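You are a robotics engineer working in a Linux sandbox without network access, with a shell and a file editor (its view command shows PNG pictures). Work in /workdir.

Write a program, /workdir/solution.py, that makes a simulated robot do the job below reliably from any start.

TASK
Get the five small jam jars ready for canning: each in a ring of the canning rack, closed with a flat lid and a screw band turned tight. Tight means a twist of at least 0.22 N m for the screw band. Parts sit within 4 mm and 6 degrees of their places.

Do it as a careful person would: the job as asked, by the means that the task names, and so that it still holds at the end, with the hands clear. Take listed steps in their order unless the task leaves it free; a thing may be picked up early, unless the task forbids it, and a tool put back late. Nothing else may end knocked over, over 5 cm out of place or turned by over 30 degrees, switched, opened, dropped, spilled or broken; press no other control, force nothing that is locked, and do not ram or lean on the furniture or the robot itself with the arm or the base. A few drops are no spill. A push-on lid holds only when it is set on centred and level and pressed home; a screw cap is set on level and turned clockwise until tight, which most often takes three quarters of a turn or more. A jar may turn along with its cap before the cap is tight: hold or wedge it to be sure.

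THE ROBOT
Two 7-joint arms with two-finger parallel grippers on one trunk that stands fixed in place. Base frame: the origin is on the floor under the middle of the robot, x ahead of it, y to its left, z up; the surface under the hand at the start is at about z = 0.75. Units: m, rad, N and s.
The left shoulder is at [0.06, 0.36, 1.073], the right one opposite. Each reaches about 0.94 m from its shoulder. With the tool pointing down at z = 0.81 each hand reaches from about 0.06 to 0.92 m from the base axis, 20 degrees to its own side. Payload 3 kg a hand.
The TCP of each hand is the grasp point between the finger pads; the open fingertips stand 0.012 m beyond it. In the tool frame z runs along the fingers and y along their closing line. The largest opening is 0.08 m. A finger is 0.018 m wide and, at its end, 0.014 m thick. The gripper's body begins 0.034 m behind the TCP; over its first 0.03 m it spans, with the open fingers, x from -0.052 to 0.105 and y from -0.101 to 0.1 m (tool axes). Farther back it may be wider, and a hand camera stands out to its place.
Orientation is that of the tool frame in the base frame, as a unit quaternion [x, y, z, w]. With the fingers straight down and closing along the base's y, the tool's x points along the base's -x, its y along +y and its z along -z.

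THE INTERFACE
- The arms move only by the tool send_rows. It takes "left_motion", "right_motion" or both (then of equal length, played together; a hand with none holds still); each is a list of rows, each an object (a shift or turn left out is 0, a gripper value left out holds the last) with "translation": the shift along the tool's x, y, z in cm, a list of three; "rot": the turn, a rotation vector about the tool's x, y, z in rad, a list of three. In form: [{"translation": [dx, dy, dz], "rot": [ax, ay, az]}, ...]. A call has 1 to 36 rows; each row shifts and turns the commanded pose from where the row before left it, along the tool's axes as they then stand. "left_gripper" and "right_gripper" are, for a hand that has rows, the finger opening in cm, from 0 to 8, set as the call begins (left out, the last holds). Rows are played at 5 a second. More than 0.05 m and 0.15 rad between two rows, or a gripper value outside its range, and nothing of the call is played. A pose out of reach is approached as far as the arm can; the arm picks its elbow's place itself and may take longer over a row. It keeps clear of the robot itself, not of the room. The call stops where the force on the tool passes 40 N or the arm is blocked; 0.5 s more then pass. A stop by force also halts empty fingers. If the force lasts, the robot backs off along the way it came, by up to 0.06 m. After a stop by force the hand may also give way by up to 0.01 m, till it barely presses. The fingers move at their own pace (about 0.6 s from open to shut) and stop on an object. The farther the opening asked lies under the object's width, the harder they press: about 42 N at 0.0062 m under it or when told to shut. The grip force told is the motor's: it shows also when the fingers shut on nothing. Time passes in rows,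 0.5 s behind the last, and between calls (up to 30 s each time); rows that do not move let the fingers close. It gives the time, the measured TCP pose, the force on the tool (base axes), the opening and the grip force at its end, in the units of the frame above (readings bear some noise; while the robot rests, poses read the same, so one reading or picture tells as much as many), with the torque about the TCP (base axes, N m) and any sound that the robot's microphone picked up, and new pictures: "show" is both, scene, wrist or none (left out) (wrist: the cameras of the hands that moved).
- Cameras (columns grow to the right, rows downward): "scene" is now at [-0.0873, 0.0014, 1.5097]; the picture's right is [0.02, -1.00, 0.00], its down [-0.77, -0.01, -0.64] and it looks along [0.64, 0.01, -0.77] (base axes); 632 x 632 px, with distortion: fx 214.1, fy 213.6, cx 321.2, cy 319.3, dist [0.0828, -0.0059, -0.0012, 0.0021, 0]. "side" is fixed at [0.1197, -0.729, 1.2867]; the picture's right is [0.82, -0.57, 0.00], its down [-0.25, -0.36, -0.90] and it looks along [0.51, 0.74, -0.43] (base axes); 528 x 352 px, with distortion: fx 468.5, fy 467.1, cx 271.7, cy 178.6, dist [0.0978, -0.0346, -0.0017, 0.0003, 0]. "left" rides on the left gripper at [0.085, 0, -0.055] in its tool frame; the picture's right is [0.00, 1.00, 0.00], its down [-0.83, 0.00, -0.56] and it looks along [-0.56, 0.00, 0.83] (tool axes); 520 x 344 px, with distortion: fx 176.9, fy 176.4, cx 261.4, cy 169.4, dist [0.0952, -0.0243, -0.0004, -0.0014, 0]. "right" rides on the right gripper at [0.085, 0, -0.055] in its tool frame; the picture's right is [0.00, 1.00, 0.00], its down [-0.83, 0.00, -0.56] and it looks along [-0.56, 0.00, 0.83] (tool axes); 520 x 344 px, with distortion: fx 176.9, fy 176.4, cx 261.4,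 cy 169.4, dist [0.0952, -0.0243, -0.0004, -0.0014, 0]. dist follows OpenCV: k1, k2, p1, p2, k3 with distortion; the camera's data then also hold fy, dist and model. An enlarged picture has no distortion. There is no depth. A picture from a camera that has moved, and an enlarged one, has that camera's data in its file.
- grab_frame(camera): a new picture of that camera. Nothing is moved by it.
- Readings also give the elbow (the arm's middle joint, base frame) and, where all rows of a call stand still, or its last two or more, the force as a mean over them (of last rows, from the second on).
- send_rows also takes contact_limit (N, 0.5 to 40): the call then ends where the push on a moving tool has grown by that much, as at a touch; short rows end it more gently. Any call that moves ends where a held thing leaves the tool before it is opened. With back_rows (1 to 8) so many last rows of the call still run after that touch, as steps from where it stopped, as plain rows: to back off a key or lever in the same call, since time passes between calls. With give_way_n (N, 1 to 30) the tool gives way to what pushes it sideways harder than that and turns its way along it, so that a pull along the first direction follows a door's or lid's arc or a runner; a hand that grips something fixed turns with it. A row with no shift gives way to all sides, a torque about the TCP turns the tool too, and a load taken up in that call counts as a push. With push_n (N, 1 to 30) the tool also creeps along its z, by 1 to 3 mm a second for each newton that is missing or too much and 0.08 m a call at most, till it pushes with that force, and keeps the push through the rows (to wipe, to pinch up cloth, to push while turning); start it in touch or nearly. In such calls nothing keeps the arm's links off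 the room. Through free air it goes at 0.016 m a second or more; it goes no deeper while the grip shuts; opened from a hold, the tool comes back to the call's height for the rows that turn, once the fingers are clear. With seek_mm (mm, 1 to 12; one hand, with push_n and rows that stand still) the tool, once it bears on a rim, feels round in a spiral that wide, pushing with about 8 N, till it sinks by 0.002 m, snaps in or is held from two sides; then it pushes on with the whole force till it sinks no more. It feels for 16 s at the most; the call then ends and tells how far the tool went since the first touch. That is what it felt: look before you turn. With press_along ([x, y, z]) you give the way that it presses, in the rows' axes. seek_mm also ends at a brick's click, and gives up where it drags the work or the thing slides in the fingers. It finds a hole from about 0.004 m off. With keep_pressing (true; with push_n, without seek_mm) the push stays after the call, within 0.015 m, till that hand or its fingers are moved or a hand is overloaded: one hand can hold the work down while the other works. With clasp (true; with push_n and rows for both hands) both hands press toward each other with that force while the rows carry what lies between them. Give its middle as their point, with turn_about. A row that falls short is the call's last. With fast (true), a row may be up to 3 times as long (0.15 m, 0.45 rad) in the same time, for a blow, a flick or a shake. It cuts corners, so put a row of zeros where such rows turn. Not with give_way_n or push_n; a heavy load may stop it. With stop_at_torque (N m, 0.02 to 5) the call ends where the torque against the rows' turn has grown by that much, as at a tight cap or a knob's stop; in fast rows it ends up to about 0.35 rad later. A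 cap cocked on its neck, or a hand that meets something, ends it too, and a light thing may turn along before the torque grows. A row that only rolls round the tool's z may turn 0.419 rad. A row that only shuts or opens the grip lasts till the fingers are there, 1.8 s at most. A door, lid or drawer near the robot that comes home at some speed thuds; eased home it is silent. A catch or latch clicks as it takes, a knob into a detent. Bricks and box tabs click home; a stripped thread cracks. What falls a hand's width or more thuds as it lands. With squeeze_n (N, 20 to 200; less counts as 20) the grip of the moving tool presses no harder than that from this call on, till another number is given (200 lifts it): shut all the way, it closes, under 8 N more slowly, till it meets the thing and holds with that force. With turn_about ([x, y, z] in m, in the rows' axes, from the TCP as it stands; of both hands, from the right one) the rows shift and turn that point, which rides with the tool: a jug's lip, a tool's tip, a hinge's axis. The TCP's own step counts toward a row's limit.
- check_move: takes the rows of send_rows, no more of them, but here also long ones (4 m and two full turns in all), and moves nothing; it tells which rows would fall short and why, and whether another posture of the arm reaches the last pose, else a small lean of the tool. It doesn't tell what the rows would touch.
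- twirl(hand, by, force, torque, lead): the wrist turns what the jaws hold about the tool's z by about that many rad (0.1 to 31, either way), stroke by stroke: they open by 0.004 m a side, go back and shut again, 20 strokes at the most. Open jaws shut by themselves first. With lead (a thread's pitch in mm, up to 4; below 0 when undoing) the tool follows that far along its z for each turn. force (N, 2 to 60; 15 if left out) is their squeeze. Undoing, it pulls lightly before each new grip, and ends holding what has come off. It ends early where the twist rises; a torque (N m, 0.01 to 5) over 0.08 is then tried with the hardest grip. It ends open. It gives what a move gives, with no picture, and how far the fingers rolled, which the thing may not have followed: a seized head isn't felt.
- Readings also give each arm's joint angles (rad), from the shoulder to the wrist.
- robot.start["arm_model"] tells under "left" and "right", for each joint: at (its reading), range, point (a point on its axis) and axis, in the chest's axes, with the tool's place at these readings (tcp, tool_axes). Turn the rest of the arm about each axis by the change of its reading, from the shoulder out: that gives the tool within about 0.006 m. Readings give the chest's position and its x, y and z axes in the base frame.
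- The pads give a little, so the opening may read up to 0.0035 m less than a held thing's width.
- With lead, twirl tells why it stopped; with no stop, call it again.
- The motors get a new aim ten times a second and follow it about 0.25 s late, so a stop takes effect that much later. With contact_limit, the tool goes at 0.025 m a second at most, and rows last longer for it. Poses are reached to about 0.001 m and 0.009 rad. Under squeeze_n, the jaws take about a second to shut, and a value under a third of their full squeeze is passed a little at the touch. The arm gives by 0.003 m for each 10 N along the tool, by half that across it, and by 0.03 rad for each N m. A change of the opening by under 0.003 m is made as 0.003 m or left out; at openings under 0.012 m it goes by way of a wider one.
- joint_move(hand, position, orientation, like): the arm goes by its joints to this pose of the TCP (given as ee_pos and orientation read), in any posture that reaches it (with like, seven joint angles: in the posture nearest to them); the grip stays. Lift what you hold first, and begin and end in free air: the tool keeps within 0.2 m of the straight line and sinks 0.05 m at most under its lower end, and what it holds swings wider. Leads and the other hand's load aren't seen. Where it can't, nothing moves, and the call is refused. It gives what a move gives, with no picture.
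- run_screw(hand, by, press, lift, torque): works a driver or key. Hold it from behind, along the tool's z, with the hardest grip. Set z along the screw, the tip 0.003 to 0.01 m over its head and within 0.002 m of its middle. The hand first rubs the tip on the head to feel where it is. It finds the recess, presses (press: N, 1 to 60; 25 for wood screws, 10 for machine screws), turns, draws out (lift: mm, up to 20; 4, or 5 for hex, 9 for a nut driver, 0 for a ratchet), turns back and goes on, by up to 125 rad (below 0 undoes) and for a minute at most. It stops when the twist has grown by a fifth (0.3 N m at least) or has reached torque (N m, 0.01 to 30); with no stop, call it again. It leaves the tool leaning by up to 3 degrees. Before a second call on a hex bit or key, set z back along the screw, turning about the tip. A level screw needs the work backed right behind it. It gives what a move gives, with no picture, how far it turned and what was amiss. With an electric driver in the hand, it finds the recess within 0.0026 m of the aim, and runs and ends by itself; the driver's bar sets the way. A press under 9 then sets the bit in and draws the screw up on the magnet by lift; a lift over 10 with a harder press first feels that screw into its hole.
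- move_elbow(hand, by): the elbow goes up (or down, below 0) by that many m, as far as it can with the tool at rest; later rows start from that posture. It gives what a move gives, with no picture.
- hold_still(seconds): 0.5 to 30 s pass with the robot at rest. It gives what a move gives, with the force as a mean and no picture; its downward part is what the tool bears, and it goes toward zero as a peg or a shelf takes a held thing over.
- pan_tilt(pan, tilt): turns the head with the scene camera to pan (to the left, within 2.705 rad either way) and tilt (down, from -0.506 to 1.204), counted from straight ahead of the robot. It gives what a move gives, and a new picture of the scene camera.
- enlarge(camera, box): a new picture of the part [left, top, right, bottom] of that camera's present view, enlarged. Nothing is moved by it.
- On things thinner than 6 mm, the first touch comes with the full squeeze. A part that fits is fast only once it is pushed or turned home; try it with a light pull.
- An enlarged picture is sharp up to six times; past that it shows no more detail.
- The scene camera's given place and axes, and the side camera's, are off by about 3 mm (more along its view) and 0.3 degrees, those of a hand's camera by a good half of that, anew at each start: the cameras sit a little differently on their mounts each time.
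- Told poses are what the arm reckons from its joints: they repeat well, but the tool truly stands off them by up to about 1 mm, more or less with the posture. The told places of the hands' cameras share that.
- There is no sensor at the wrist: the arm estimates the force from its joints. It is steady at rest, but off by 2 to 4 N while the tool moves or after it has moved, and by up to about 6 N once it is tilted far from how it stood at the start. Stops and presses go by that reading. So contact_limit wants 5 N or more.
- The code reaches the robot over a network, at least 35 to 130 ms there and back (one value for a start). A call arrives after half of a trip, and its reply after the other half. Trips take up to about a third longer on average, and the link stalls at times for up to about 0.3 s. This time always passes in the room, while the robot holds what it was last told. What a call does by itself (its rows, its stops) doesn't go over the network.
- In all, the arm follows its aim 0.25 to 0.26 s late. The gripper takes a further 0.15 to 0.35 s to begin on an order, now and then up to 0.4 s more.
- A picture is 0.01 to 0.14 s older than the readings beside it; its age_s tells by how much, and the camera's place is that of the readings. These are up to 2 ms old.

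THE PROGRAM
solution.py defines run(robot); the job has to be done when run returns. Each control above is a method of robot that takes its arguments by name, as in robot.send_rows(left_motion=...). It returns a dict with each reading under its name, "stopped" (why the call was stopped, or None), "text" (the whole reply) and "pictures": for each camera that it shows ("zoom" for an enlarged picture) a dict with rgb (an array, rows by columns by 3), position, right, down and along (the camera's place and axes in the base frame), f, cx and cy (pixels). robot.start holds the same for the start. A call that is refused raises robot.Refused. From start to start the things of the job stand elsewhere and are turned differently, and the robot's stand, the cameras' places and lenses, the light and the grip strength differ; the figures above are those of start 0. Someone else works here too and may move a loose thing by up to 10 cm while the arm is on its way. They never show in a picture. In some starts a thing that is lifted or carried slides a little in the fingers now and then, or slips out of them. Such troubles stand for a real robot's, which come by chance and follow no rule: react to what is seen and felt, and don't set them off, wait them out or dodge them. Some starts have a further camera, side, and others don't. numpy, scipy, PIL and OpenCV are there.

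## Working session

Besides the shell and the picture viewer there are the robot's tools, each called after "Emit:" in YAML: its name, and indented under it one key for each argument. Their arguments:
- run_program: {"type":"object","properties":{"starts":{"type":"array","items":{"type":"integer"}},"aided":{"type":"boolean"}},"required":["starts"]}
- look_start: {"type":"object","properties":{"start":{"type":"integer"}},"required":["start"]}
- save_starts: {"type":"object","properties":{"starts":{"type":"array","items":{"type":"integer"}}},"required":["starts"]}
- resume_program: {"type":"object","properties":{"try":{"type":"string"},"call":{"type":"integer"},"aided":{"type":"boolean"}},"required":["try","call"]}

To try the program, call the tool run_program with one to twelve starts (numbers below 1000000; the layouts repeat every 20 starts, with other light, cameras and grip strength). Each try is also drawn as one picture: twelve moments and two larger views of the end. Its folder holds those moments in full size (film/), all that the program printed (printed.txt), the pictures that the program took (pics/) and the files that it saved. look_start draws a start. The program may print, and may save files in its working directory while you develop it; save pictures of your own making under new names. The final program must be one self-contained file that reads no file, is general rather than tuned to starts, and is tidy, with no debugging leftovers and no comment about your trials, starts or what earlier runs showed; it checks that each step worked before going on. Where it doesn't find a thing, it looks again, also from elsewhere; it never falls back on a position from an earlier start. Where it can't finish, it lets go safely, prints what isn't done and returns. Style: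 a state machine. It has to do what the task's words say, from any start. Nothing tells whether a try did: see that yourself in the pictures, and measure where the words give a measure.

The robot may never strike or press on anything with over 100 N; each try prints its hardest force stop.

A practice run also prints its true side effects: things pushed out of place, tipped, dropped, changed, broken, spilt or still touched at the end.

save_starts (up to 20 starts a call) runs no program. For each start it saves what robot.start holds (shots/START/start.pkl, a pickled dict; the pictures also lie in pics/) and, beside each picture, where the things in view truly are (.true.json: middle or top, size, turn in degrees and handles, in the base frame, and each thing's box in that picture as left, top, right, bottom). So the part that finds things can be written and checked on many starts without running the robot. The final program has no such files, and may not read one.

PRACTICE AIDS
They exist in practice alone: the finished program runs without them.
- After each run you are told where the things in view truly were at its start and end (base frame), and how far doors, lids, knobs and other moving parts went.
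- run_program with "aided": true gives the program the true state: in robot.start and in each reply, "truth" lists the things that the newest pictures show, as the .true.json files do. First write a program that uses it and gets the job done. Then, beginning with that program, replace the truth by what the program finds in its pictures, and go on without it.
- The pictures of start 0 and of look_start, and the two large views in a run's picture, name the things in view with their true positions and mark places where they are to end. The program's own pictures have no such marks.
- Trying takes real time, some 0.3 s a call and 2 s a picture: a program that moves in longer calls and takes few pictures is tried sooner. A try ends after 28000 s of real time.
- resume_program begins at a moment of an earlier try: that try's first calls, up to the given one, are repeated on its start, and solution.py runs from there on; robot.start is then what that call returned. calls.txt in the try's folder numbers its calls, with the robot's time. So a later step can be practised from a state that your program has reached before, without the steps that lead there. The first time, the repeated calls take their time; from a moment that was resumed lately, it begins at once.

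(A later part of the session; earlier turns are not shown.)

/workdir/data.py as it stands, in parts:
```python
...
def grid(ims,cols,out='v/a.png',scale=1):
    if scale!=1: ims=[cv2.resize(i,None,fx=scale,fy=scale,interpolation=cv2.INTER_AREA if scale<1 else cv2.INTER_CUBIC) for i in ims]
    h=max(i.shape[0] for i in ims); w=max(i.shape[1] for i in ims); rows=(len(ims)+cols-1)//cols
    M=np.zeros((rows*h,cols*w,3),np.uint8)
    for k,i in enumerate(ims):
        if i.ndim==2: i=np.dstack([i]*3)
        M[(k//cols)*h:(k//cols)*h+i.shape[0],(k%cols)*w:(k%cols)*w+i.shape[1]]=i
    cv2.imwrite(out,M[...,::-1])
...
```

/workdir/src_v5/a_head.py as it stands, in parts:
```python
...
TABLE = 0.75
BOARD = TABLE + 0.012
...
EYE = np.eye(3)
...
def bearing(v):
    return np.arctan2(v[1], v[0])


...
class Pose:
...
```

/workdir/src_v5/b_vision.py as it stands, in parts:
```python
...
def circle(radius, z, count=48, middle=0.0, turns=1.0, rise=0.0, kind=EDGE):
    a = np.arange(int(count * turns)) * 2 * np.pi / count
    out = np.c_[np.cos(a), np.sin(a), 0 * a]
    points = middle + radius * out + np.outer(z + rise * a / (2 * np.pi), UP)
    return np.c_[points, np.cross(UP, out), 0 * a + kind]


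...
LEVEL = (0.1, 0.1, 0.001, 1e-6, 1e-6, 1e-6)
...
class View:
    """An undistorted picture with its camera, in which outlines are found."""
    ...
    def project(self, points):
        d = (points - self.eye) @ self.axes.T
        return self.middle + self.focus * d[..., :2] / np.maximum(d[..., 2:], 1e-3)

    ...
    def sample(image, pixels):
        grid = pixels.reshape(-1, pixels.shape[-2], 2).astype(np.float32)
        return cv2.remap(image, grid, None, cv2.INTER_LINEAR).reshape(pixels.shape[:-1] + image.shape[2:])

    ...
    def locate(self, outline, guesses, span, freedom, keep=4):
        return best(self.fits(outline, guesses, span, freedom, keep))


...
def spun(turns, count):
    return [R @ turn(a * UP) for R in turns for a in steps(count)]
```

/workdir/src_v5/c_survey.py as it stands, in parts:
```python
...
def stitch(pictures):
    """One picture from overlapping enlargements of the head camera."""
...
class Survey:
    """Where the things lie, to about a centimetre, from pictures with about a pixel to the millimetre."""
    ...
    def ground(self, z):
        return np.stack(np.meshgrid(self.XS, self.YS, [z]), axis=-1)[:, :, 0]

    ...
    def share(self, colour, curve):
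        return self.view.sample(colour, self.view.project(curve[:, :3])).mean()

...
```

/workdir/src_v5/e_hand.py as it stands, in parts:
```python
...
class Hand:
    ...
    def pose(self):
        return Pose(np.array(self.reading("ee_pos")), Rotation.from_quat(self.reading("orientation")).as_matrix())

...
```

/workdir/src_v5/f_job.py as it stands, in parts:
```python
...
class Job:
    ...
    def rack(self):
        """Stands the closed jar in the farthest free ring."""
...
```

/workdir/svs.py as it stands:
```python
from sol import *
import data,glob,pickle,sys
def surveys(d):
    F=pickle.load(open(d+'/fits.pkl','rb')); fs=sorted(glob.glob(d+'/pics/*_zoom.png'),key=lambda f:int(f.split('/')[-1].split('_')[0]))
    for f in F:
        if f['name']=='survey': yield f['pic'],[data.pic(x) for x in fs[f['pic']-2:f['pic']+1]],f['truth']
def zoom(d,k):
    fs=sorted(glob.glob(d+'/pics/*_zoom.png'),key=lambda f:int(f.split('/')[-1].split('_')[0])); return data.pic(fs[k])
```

View /workdir/runs/024_start186/film.png

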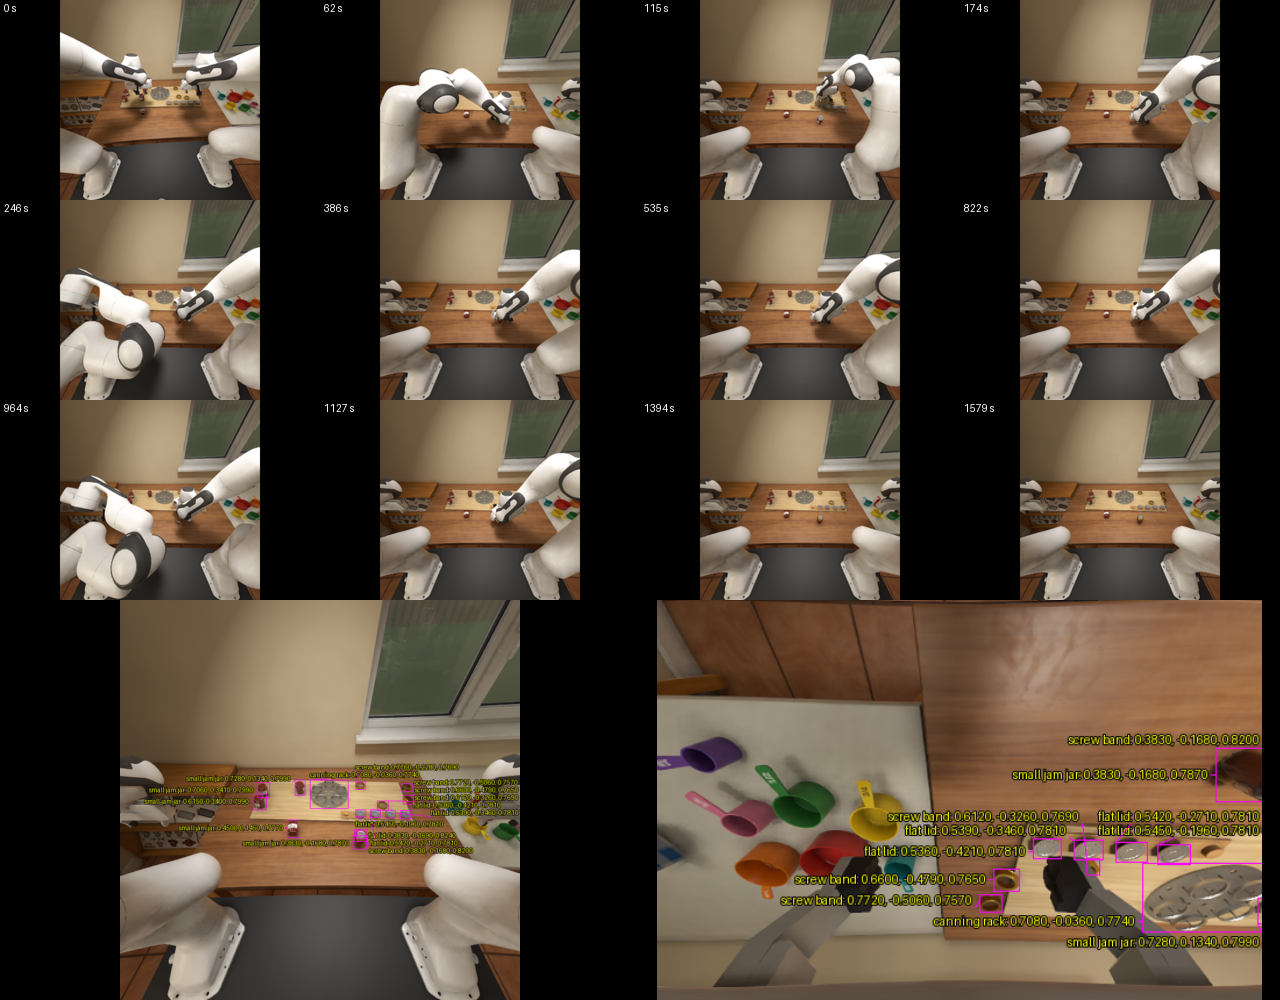

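View /workdir/runs/024_start198/film.png

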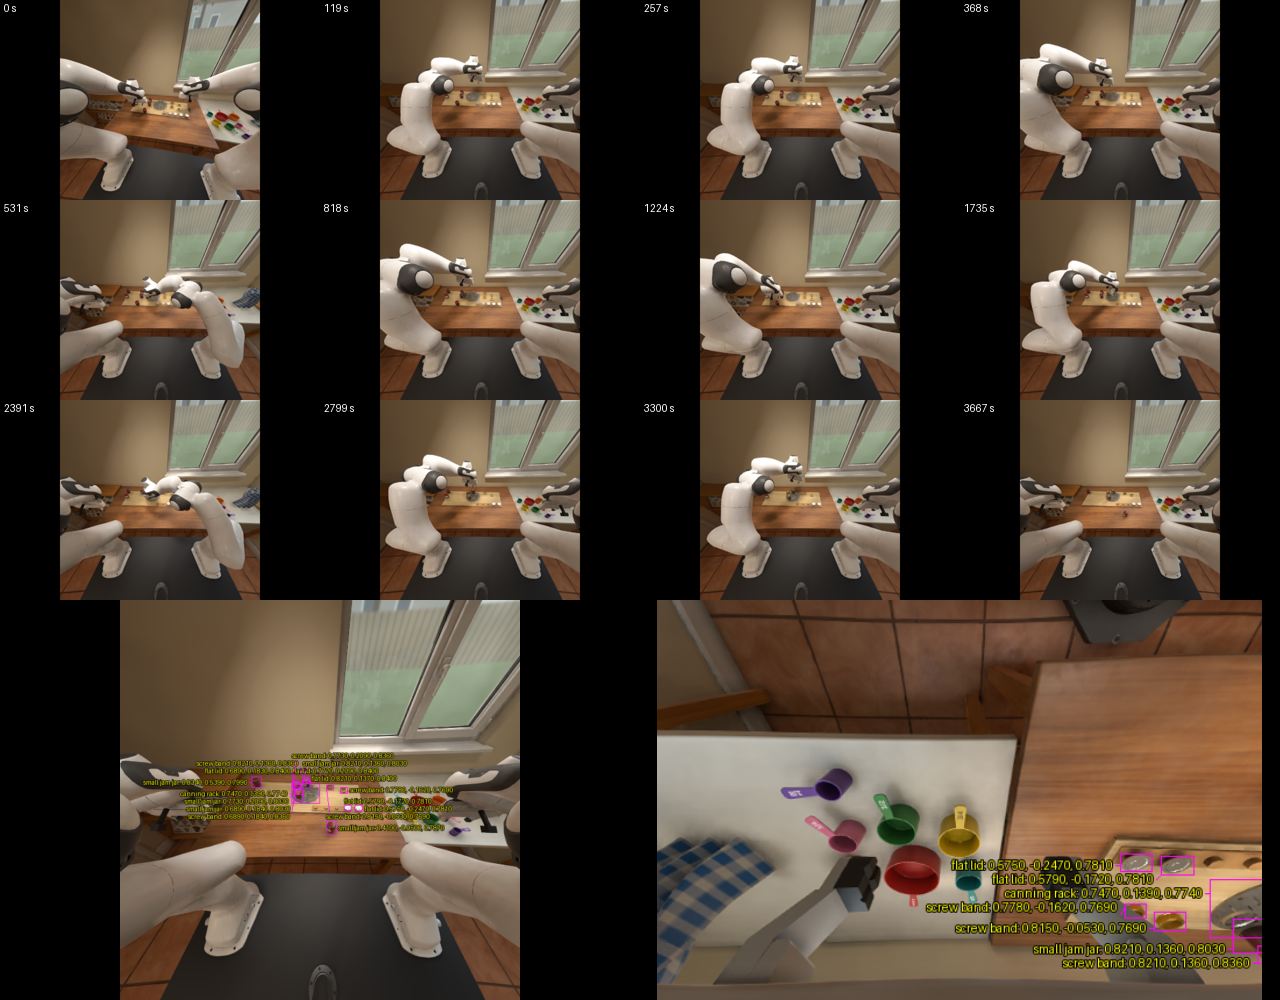

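```bash
cd /workdir && cat data.py ov.py ts2.py; ls *.py; ls runs/024_start186/pics | head -30; ls runs/024_start198/pics | wc -l; nproc; free -m
```

```text
import json,glob,cv2,numpy as np
from scipy.spatial.transform import Rotation as Rot
def load(d):
    M=json.load(open(d+'/meta.json')); fs=sorted(glob.glob(d+'/pics/*_zoom.png'))
    assert len(fs)==len(M['meta']),(d,len(fs),len(M['meta']))
    for m,f in zip(M['meta'],fs):
        c=json.load(open(f[:-3]+'json')); c={k:(np.array(v) if isinstance(v,list) else v) for k,v in c.items()}
        c['rgb']=cv2.imread(f)[...,::-1].copy(); m['pic']=c; m['file']=f; m['run']=d
    return M
def grid(ims,cols,out='v/a.png',scale=1):
    if scale!=1: ims=[cv2.resize(i,None,fx=scale,fy=scale,interpolation=cv2.INTER_AREA if scale<1 else cv2.INTER_CUBIC) for i in ims]
    h=max(i.shape[0] for i in ims); w=max(i.shape[1] for i in ims); rows=(len(ims)+cols-1)//cols
    M=np.zeros((rows*h,cols*w,3),np.uint8)
    for k,i in enumerate(ims):
        if i.ndim==2: i=np.dstack([i]*3)
        M[(k//cols)*h:(k//cols)*h+i.shape[0],(k%cols)*w:(k%cols)*w+i.shape[1]]=i
    cv2.imwrite(out,M[...,::-1])
def proj(c,P):
    D=np.asarray(P)-c['position']; z=D@c['along']
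    return np.stack([c['cx']+c['f']*(D@c['right'])/z,c['cy']+c['f']*(D@c['down'])/z],-1)
def pic(f):
    c=json.load(open(f[:-3]+'json')); c={k:(np.array(v) if isinstance(v,list) else v) for k,v in c.items()}
    c['rgb']=cv2.imread(f)[...,::-1].copy(); return c
def rect(c,o,ex,ey,hx,hy,res,tick=0.01,gain=1):
    X,Y=np.meshgrid(np.arange(-hx,hx,res),np.arange(-hy,hy,res))
    uv=proj(c,np.array(o)+X[...,None]*np.array(ex)+Y[...,None]*np.array(ey)).astype(np.float32)
    im=cv2.remap(c['rgb'],uv[...,0],uv[...,1],cv2.INTER_CUBIC); im=np.clip(im*float(gain),0,255).astype(np.uint8)
    for x in np.arange(-0.2,0.2,tick):
        for y in np.arange(-0.2,0.2,tick):
            cv2.drawMarker(im,(int(round((x+hx)/res)),int(round((y+hy)/res))),(0,255,0) if abs(x)+abs(y)>1e-6 else (0,255,255),cv2.MARKER_CROSS,5)
    return im
from svs import *
import pickle
def fits(d): return pickle.load(open(d+'/fits.pkl','rb'))
def viewof(d,f):
    p=zoom(d,f['pic']); return View(p,f['eye']-p['position'])
def overlay(v,items,scale=2,crop=None):
    im=cv2.resize(np.clip(v.rgb*1.3,0,255).astype(np.uint8),None,fx=scale,fy=scale,interpolation=cv2.INTER_CUBIC)
    allp=[]
    for outline,pose,col in items:
        px=v.curves(outline,pose)[1]; allp.append(px)
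        for q in px: cv2.circle(im,tuple(int(round((c+0.5)*scale*4-2)) for c in q),3,col,-1,cv2.LINE_AA,2)
    if crop:
        c=(np.vstack(allp).mean(0)*scale).astype(int); x0=int(np.clip(c[0]-crop,0,max(0,im.shape[1]-2*crop))); y0=int(np.clip(c[1]-crop,0,max(0,im.shape[0]-2*crop))); im=im[y0:y0+2*crop,x0:x0+2*crop]
    return im
from svs import *
def check(s,T):
    C=lambda n:[np.array(t['centre']) for t in T if n in t['name']]
    jars,lids,bands,rack=C('jar'),C('lid'),C('band'),C('rack')[0]
    on=lambda p,L:any(norm(p-q)<0.045 for q in L)
    want=dict(C=[],L=[],O=[],B=[b for b in bands if not on(b,jars)],l=[l for l in lids if not on(l,jars)],R=[])
    for j in jars: want['R' if on(j,bands) and abs(norm((j-rack)[:2])-0.074)<0.005 and j[2]<0.805 else 'C' if on(j,bands) else 'L' if on(j,lids) else 'O'].append(j)
    got=dict(R=[p+0.037*UP for p in s.racked],**{n:[t.middle for t in s.all(p)] for n,p in (('C', CLOSED_JAR), ('L', LIDDED_JAR), ('O', OPEN_JAR), ('B', BAND), ('l', LID))})
    out=[]
    for n in want:
        out+=[f'miss {n}{p.round(2)}' for p in want[n] if not any(norm((p-q)[:2])<0.03 for q in got[n])]
        out+=[f'false {n}{p.round(2)}' for p in got[n] if not any(norm((p-q)[:2])<0.03 for q in want[n])]
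    return out
if __name__=='__main__':
  for d in sys.argv[1:]:
    known=None; ok=0
    for k,P,T in surveys(d):
        s=Survey(View(stitch(P)),known); known=s; o=check(s,T)
        if o: print(d[5:],k,'rackq%.2f'%s.rack.quality,*o)
        else: ok+=1
    print(d,'ok',ok)
col2.py
collect.py
data.py
dev.py
dump.py
ed.py
endv.py
faults.py
fit0.py
good_023.py
kin.py
lib0.py
mont.py
ov.py
pk.py
slips.py
sol.py
solution.py
sv.py
svs.py
t1.py
t2.py
t3.py
t4.py
t5.py
t6.py
t7.py
t_a.py
t_b.py
tc1.py
tc2.py
tj1.py
tj2.py
tk1.py
tl1.py
tl2.py
tl3.py
tl4.py
tl5.py
tm.py
tn1.py
tp5.py
tr1.py
tr2.py
ts1.py
ts2.py
tv1.py
tv2.py
tv3.py
tv4.py
tv5.py
tv6.py
tv7.py
tw.py
tw2.py
vis.py
000_left.json
000_left.png
000_right.json
000_right.png
000_scene.json
000_scene.png
000_side.json
000_side.png
003_scene.json
003_scene.png
004_zoom.json
004_zoom.png
005_zoom.json
005_zoom.png
006_zoom.json
006_zoom.png
010_zoom.json
010_zoom.png
015_zoom.json
015_zoom.png
016_zoom.json
016_zoom.png
017_zoom.json
017_zoom.png
021_zoom.json
021_zoom.png
038_zoom.json
038_zoom.png
041_zoom.json
041_zoom.png
600
2
               total        used        free      shared  buff/cache   available
Mem:            3984         386        3613          13         216        3598
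Swap:              0           0           0
```

```bash
cd /workdir && awk '{d=$2-p; p=$2; printf "%s:%s(%.0f) ", $1, substr($4,1,4), d; if (NR%20==0) print ""}' runs/024_start198/calls.txt | head -30; cat runs/024_start186/printed.txt | head -8; ls runs/024_start186/film
```

```text
1:join(2) 2:join(2) 3:pan_(1) 4:enla(0) 5:enla(0) 6:enla(0) 7:join(8) 8:send(1) 9:enla(0) 10:send(2) 11:enla(0) 12:send(28) 13:enla(0) 14:send(29) 15:enla(0) 16:send(23) 17:enla(0) 18:send(22) 19:enla(0) 20:send(26) 
21:enla(0) 22:send(23) 23:send(1) 24:join(2) 25:enla(0) 26:enla(0) 27:enla(0) 28:join(8) 29:send(1) 30:enla(0) 31:send(2) 32:enla(0) 33:send(24) 34:enla(0) 35:send(26) 36:enla(0) 37:send(24) 38:enla(0) 39:send(25) 40:enla(0) 
41:send(22) 42:enla(0) 43:send(25) 44:send(1) 45:join(3) 46:enla(0) 47:enla(0) 48:enla(0) 49:join(8) 50:send(2) 51:enla(0) 52:send(2) 53:enla(0) 54:send(23) 55:enla(0) 56:send(27) 57:enla(0) 58:send(26) 59:enla(0) 60:send(23) 
61:enla(0) 62:join(31) 63:join(3) 64:send(1) 65:enla(0) 66:send(25) 67:enla(0) 68:send(27) 69:enla(0) 70:send(24) 71:enla(0) 72:send(23) 73:send(1) 74:join(4) 75:enla(0) 76:enla(0) 77:enla(0) 78:join(8) 79:send(1) 80:enla(0) 
81:send(3) 82:enla(0) 83:send(26) 84:enla(0) 85:send(26) 86:enla(0) 87:send(24) 88:enla(0) 89:send(26) 90:enla(0) 91:send(28) 92:enla(0) 93:send(25) 94:send(1) 95:join(3) 96:enla(0) 97:enla(0) 98:enla(0) 99:join(8) 100:send(1) 
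101:enla(0) 102:send(3) 103:enla(0) 104:send(25) 105:enla(0) 106:send(25) 107:enla(0) 108:send(29) 109:enla(0) 110:send(25) 111:enla(0) 112:send(26) 113:enla(0) 114:send(26) 115:send(1) 116:send(1) 117:send(2) 118:join(3) 119:enla(0) 120:enla(0) 
121:enla(0) 122:join(7) 123:send(1) 124:enla(0) 125:send(2) 126:enla(0) 127:send(27) 128:enla(0) 129:send(25) 130:enla(0) 131:send(26) 132:enla(0) 133:send(23) 134:enla(0) 135:send(27) 136:enla(0) 137:send(13) 138:send(1) 139:send(1) 140:join(3) 
141:enla(0) 142:enla(0) 143:enla(0) 144:join(6) 145:send(2) 146:enla(0) 147:send(2) 148:enla(0) 149:send(20) 150:enla(0) 151:send(25) 152:enla(0) 153:send(28) 154:enla(0) 155:send(26) 156:enla(0) 157:send(28) 158:enla(0) 159:send(2) 160:enla(0) 
161:send(2) 162:send(3) 163:send(2) 164:send(1) 165:send(4) 166:send(2) 167:send(1) 168:send(1) 169:send(1) 170:join(2) 171:join(3) 172:send(1) 173:enla(0) 174:send(6) 175:enla(0) 176:send(3) 177:enla(0) 178:send(3) 179:enla(0) 180:send(1) 
181:send(2) 182:send(2) 183:send(1) 184:send(3) 185:enla(0) 186:send(2) 187:send(1) 188:send(1) 189:send(1) 190:send(1) 191:join(2) 192:send(1) 193:enla(0) 194:send(3) 195:enla(0) 196:send(2) 197:send(2) 198:send(2) 199:send(1) 200:send(7) 
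201:enla(0) 202:send(2) 203:send(2) 204:send(8) 205:send(1) 206:send(2) 207:send(1) 208:send(3) 209:send(1) 210:enla(0) 211:send(1) 212:send(2) 213:send(2) 214:send(8) 215:send(1) 216:send(2) 217:send(1) 218:send(3) 219:send(1) 220:enla(0) 
221:send(1) 222:send(2) 223:send(2) 224:send(5) 225:send(1) 226:send(1) 227:send(1) 228:send(1) 229:send(1) 230:enla(0) 231:send(5) 232:send(1) 233:send(2) 234:send(2) 235:send(2) 236:send(1) 237:send(3) 238:hold(1) 239:send(2) 240:send(1) 
241:hold(1) 242:send(1) 243:hold(1) 244:send(1) 245:send(2) 246:send(2) 247:send(2) 248:send(1) 249:send(1) 250:send(2) 251:join(4) 252:send(5) 253:enla(0) 254:send(2) 255:join(5) 256:send(1) 257:enla(0) 258:send(3) 259:enla(0) 260:send(4) 
261:enla(0) 262:send(1) 263:send(2) 264:send(2) 265:send(1) 266:send(6) 267:enla(0) 268:send(1) 269:send(1) 270:send(1) 271:send(1) 272:send(3) 273:send(1) 274:send(1) 275:send(1) 276:join(3) 277:enla(0) 278:enla(0) 279:enla(0) 280:join(8) 
281:send(2) 282:enla(0) 283:send(2) 284:enla(0) 285:send(1) 286:enla(0) 287:send(30) 288:enla(0) 289:send(28) 290:enla(0) 291:send(30) 292:enla(0) 293:join(30) 294:join(4) 295:send(1) 296:enla(0) 297:send(26) 298:send(1) 299:join(4) 300:enla(0) 
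301:enla(0) 302:enla(0) 303:join(7) 304:send(1) 305:enla(0) 306:send(3) 307:enla(0) 308:send(26) 309:enla(0) 310:send(1) 311:enla(0) 312:send(25) 313:enla(0) 314:send(24) 315:enla(0) 316:send(29) 317:enla(0) 318:send(25) 319:send(1) 320:join(3) 
321:enla(0) 322:enla(0) 323:enla(0) 324:join(7) 325:send(1) 326:enla(0) 327:send(3) 328:enla(0) 329:send(1) 330:enla(0) 331:send(29) 332:enla(0) 333:send(24) 334:enla(0) 335:send(24) 336:enla(0) 337:send(25) 338:enla(0) 339:send(2) 340:enla(0) 
341:send(2) 342:send(3) 343:send(2) 344:send(1) 345:send(6) 346:send(3) 347:send(1) 348:send(1) 349:send(1) 350:join(2) 351:join(3) 352:send(1) 353:enla(0) 354:send(3) 355:enla(0) 356:send(2) 357:send(2) 358:send(2) 359:send(1) 360:send(3) 
361:send(2) 362:send(1) 363:join(3) 364:enla(0) 365:enla(0) 366:enla(0) 367:join(6) 368:send(1) 369:enla(0) 370:send(2) 371:enla(0) 372:send(4) 373:enla(0) 374:send(1) 375:send(2) 376:send(2) 377:send(1) 378:send(8) 379:send(1) 380:enla(0) 
381:send(2) 382:send(2) 383:send(8) 384:send(1) 385:send(2) 386:send(1) 387:send(3) 388:send(1) 389:enla(0) 390:send(1) 391:send(2) 392:send(2) 393:send(8) 394:send(1) 395:send(1) 396:send(2) 397:send(3) 398:send(2) 399:enla(0) 400:send(1) 
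401:send(2) 402:send(2) 403:send(4) 404:send(1) 405:send(2) 406:send(1) 407:send(1) 408:send(1) 409:enla(0) 410:send(5) 411:send(1) 412:send(2) 413:send(2) 414:send(2) 415:send(2) 416:send(3) 417:hold(1) 418:send(2) 419:send(1) 420:hold(1) 
421:send(1) 422:hold(1) 423:send(1) 424:send(2) 425:send(2) 426:send(2) 427:send(1) 428:send(1) 429:send(1) 430:join(3) 431:send(4) 432:enla(0) 433:join(3) 434:send(1) 435:enla(0) 436:send(1) 437:send(2) 438:send(2) 439:send(1) 440:send(5) 
441:enla(0) 442:send(1) 443:send(2) 444:send(1) 445:send(1) 446:send(1) 447:join(3) 448:enla(0) 449:enla(0) 450:enla(0) 451:join(5) 452:send(1) 453:enla(0) 454:send(2) 455:enla(0) 456:send(1) 457:enla(0) 458:send(25) 459:enla(0) 460:send(27) 
461:enla(0) 462:send(26) 463:enla(0) 464:send(2) 465:enla(0) 466:send(21) 467:send(3) 468:send(2) 469:send(2) 470:send(1) 471:send(1) 472:join(2) 473:enla(0) 474:enla(0) 475:enla(0) 476:join(4) 477:send(1) 478:enla(0) 479:send(2) 480:enla(0) 
481:send(1) 482:enla(0) 483:send(13) 484:enla(0) 485:send(15) 486:enla(0) 487:send(22) 488:enla(0) 489:send(6) 490:enla(0) 491:send(25) 492:send(2) 493:send(2) 494:join(4) 495:enla(0) 496:enla(0) 497:enla(0) 498:join(6) 499:send(1) 500:enla(0) 
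501:send(3) 502:enla(0) 503:send(1) 504:enla(0) 505:send(27) 506:enla(0) 507:send(21) 508:enla(0) 509:send(29) 510:enla(0) 511:join(4) 512:join(4) 513:send(1) 514:enla(0) 515:send(27) 516:send(1) 517:join(4) 518:enla(0) 519:enla(0) 520:enla(0) 
521:join(6) 522:send(1) 523:enla(0) 524:send(2) 525:enla(0) 526:send(1) 527:enla(0) 528:send(27) 529:enla(0) 530:send(26) 531:enla(0) 532:send(27) 533:enla(0) 534:send(6) 535:enla(0) 536:send(18) 537:send(1) 538:join(3) 539:enla(0) 540:enla(0) 
541:enla(0) 542:join(7) 543:send(2) 544:enla(0) 545:send(2) 546:enla(0) 547:send(2) 548:enla(0) 549:send(28) 550:enla(0) 551:send(27) 552:enla(0) 553:send(25) 554:enla(0) 555:send(2) 556:enla(0) 557:send(2) 558:enla(0) 559:send(2) 560:send(3) 
561:send(2) 562:send(1) 563:send(7) 564:send(2) 565:send(1) 566:send(1) 567:send(1) 568:join(3) 569:join(3) 570:send(1) 571:enla(0) 572:send(3) 573:enla(0) 574:send(2) 575:send(2) 576:send(2) 577:send(1) 578:send(3) 579:enla(0) 580:send(2) 
581:send(1) 582:send(1) 583:send(1) 584:send(1) 585:send(1) 586:enla(0) 587:send(4) 588:enla(0) 589:send(2) 590:send(2) 591:send(1) 592:send(1) 593:send(2) 594:send(1) 595:send(6) 596:enla(0) 597:send(2) 598:send(2) 599:send(8) 600:send(1) 
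Trouble: the open jar is not where it was
Trouble: the left hand did not get through: None
Trouble: the left hand did not get through: None
Trouble: the left hand did not get through: None
Trouble: the left hand did not get through: None
Trouble: the left hand did not get through: None
Trouble: the left hand did not get through: None
Trouble: the left hand did not get through: None
00_0s.png
01_62s.png
02_115s.png
03_174s.png
04_246s.png
05_386s.png
06_535s.png
07_822s.png
08_964s.png
09_1127s.png
10_1394s.png
11_1579s.png
```

```bash
cd /workdir && cat svs.py; python3 - <<'E'
from svs import *
import data
ims=[]
for d in ('runs/024_start186','runs/024_start198'):
    P=[zoom(d,k) for k in range(3)]
    st=stitch(P); s=Survey(View(st))
    print(d,'rack',s.rack.p,s.rack.quality,[(t.part.name,t.pose.p.round(3),round(t.pose.quality,2),t.stands) for t in s.things])
    ims.append(np.clip(st['rgb'],0,255).astype(np.uint8))
data.grid(ims,1)
E
```

```text
from sol import *
import data,glob,pickle,sys
def surveys(d):
    F=pickle.load(open(d+'/fits.pkl','rb')); fs=sorted(glob.glob(d+'/pics/*_zoom.png'),key=lambda f:int(f.split('/')[-1].split('_')[0]))
    for f in F:
        if f['name']=='survey': yield f['pic'],[data.pic(x) for x in fs[f['pic']-2:f['pic']+1]],f['truth']
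def zoom(d,k):
    fs=sorted(glob.glob(d+'/pics/*_zoom.png'),key=lambda f:int(f.split('/')[-1].split('_')[0])); return data.pic(fs[k])
runs/024_start186 rack [ 0.70908523 -0.03258162  0.76679663] 0.38067978171281536 [('open jar', array([0.617, 0.345, 0.762]), np.float64(0.68), True), ('open jar', array([0.631, 0.168, 0.762]), np.float64(0.61), True), ('open jar', array([0.709, 0.346, 0.762]), np.float64(0.62), True), ('open jar', array([0.732, 0.138, 0.762]), np.float64(0.51), True), ('open jar', array([0.44 , 0.146, 0.748]), 0.0, False), ('band', array([ 0.666, -0.478,  0.758]), np.float64(0.38), True), ('band', array([ 0.782, -0.227,  0.763]), np.float64(0.44), True), ('band', array([ 0.615, -0.324,  0.763]), np.float64(0.37), True), ('band', array([ 0.638, -0.241,  0.763]), np.float64(0.36), True), ('band', array([ 0.777, -0.506,  0.752]), np.float64(0.5), True), ('lid', array([ 0.543, -0.269,  0.779]), np.float64(0.52), True), ('lid', array([ 0.538, -0.42 ,  0.779]), np.float64(0.52), True), ('lid', array([ 0.54 , -0.345,  0.779]), np.float64(0.52), True), ('lid', array([ 0.548, -0.195,  0.779]), np.float64(0.57), True), ('lid', array([ 0.551, -0.119,  0.779]), np.float64(0.55), True)]
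runs/024_start198 rack [0.74491641 0.14074561 0.76593491] 0.4357370733517746 [('open jar', array([0.587, 0.341, 0.75 ]), np.float64(0.59), True), ('open jar', array([0.833, 0.326, 0.75 ]), np.float64(0.54), True), ('open jar', array([0.745, 0.321, 0.748]), 0.0, False), ('open jar', array([0.754, 0.537, 0.748]), 0.0, False), ('band', array([ 0.703, -0.296,  0.758]), np.float64(0.46), True), ('band', array([ 0.814, -0.052,  0.763]), np.float64(0.39), True), ('band', array([ 0.682, -0.15 ,  0.762]), np.float64(0.69), True), ('band', array([ 0.776, -0.161,  0.762]), np.float64(0.65), True), ('band', array([ 0.725, -0.047,  0.762]), np.float64(0.51), True), ('lid', array([ 0.573, -0.245,  0.779]), np.float64(0.77), True), ('lid', array([0.586, 0.055, 0.779]), np.float64(0.62), True), ('lid', array([ 0.58 , -0.095,  0.779]), np.float64(0.75), True), ('lid', array([ 0.576, -0.17 ,  0.779]), np.float64(0.78), True), ('lid', array([ 0.583, -0.02 ,  0.779]), np.float64(0.67), True)]
```

View /workdir/v/a.png

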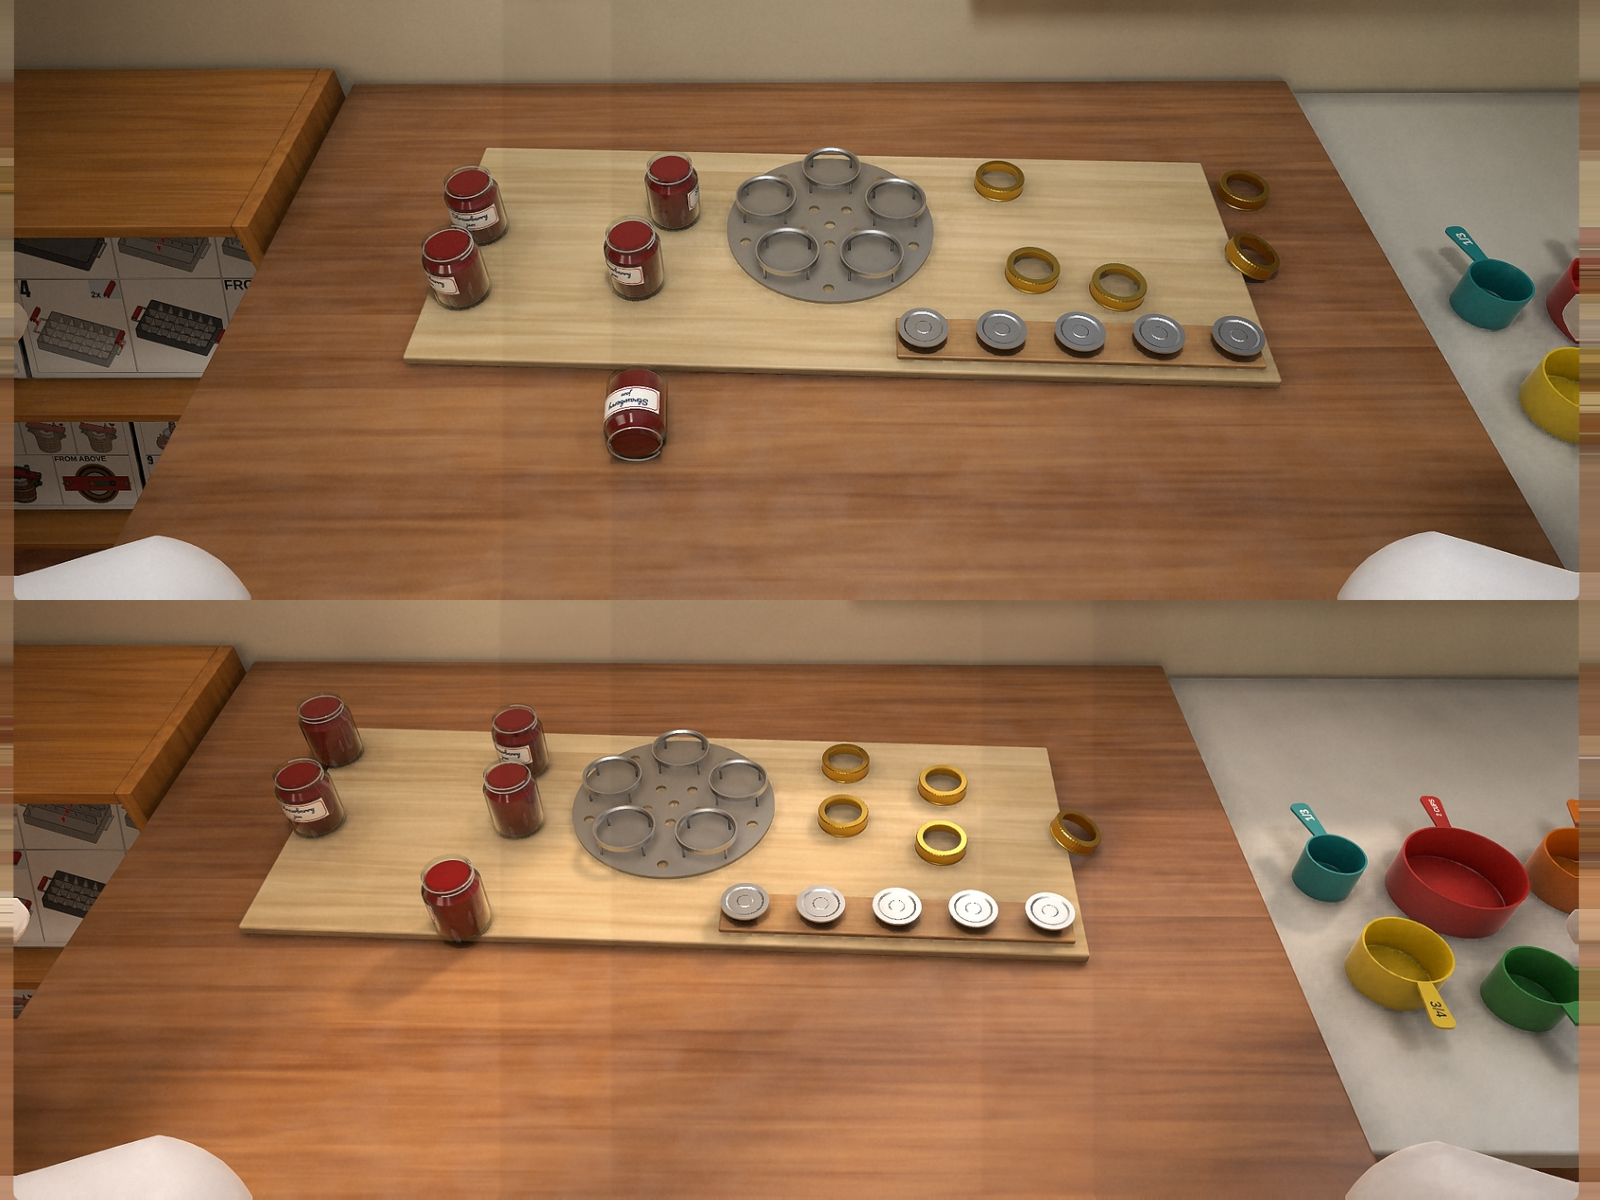

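```bash
cd /workdir && python3 - <<'E'
from svs import *
import data
d='runs/024_start198'
P=[zoom(d,k) for k in range(3)]
st=stitch(P); s=Survey(View(st))
print('board',s.board.p,s.board_half,np.degrees(bearing(s.board.R[:,0])),s.table_ends)
ims=[np.clip(np.dstack([s.jam,s.gold,s.steel])*255,0,255).astype(np.uint8)]
data.grid(ims,1,out='v/b.png')
v=s.view
bare=s.ground(TABLE)[abs(s.YS) < 0.35][:, s.XS < 0.48]
print('bare hue',np.median(v.sample(v.hue,v.project(bare))))
for p in ([0.814, 0.317],[0.574, 0.332],[0.834, 0.539],[0.718, 0.305],[0.718, 0.524]):
    p=np.array([*p,BOARD])
    j=v.locate(jar_mouth,[Pose(p,R) for R in spun([EYE],4)],0.01,LEVEL,keep=2)
    print(p,j.p.round(3),round(j.quality,2),s.share(s.jam,circle(0.012,0.0675,12,j.p)), s.share(v.hue,circle(0.012,0.0675,12,j.p)))
ims=[zoom('runs/024_start186',3)['rgb']]+[zoom(d,k)['rgb'] for k in range(3,11)]
data.grid(ims,3)
E
```

```text
board [0.70654595 0.01103737 0.        ] [0.162 0.303] -3.0000000000000004 (np.float64(-0.47099999999999975), np.float64(0.5640000000000012))
bare hue 0.020983715
[0.814 0.317 0.762] [0.818 0.32  0.762] 0.68 1.0 0.70365435
[0.574 0.332 0.762] [0.576 0.335 0.762] 0.7 1.0 1.2246916
[0.834 0.539 0.762] [0.839 0.544 0.762] 0.71 0.99987316 0.62928176
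[0.718 0.305 0.762] [0.72  0.308 0.762] 0.74 1.0 0.7841172
[0.718 0.524 0.762] [0.723 0.529 0.762] 0.77 1.0 0.84617925
```

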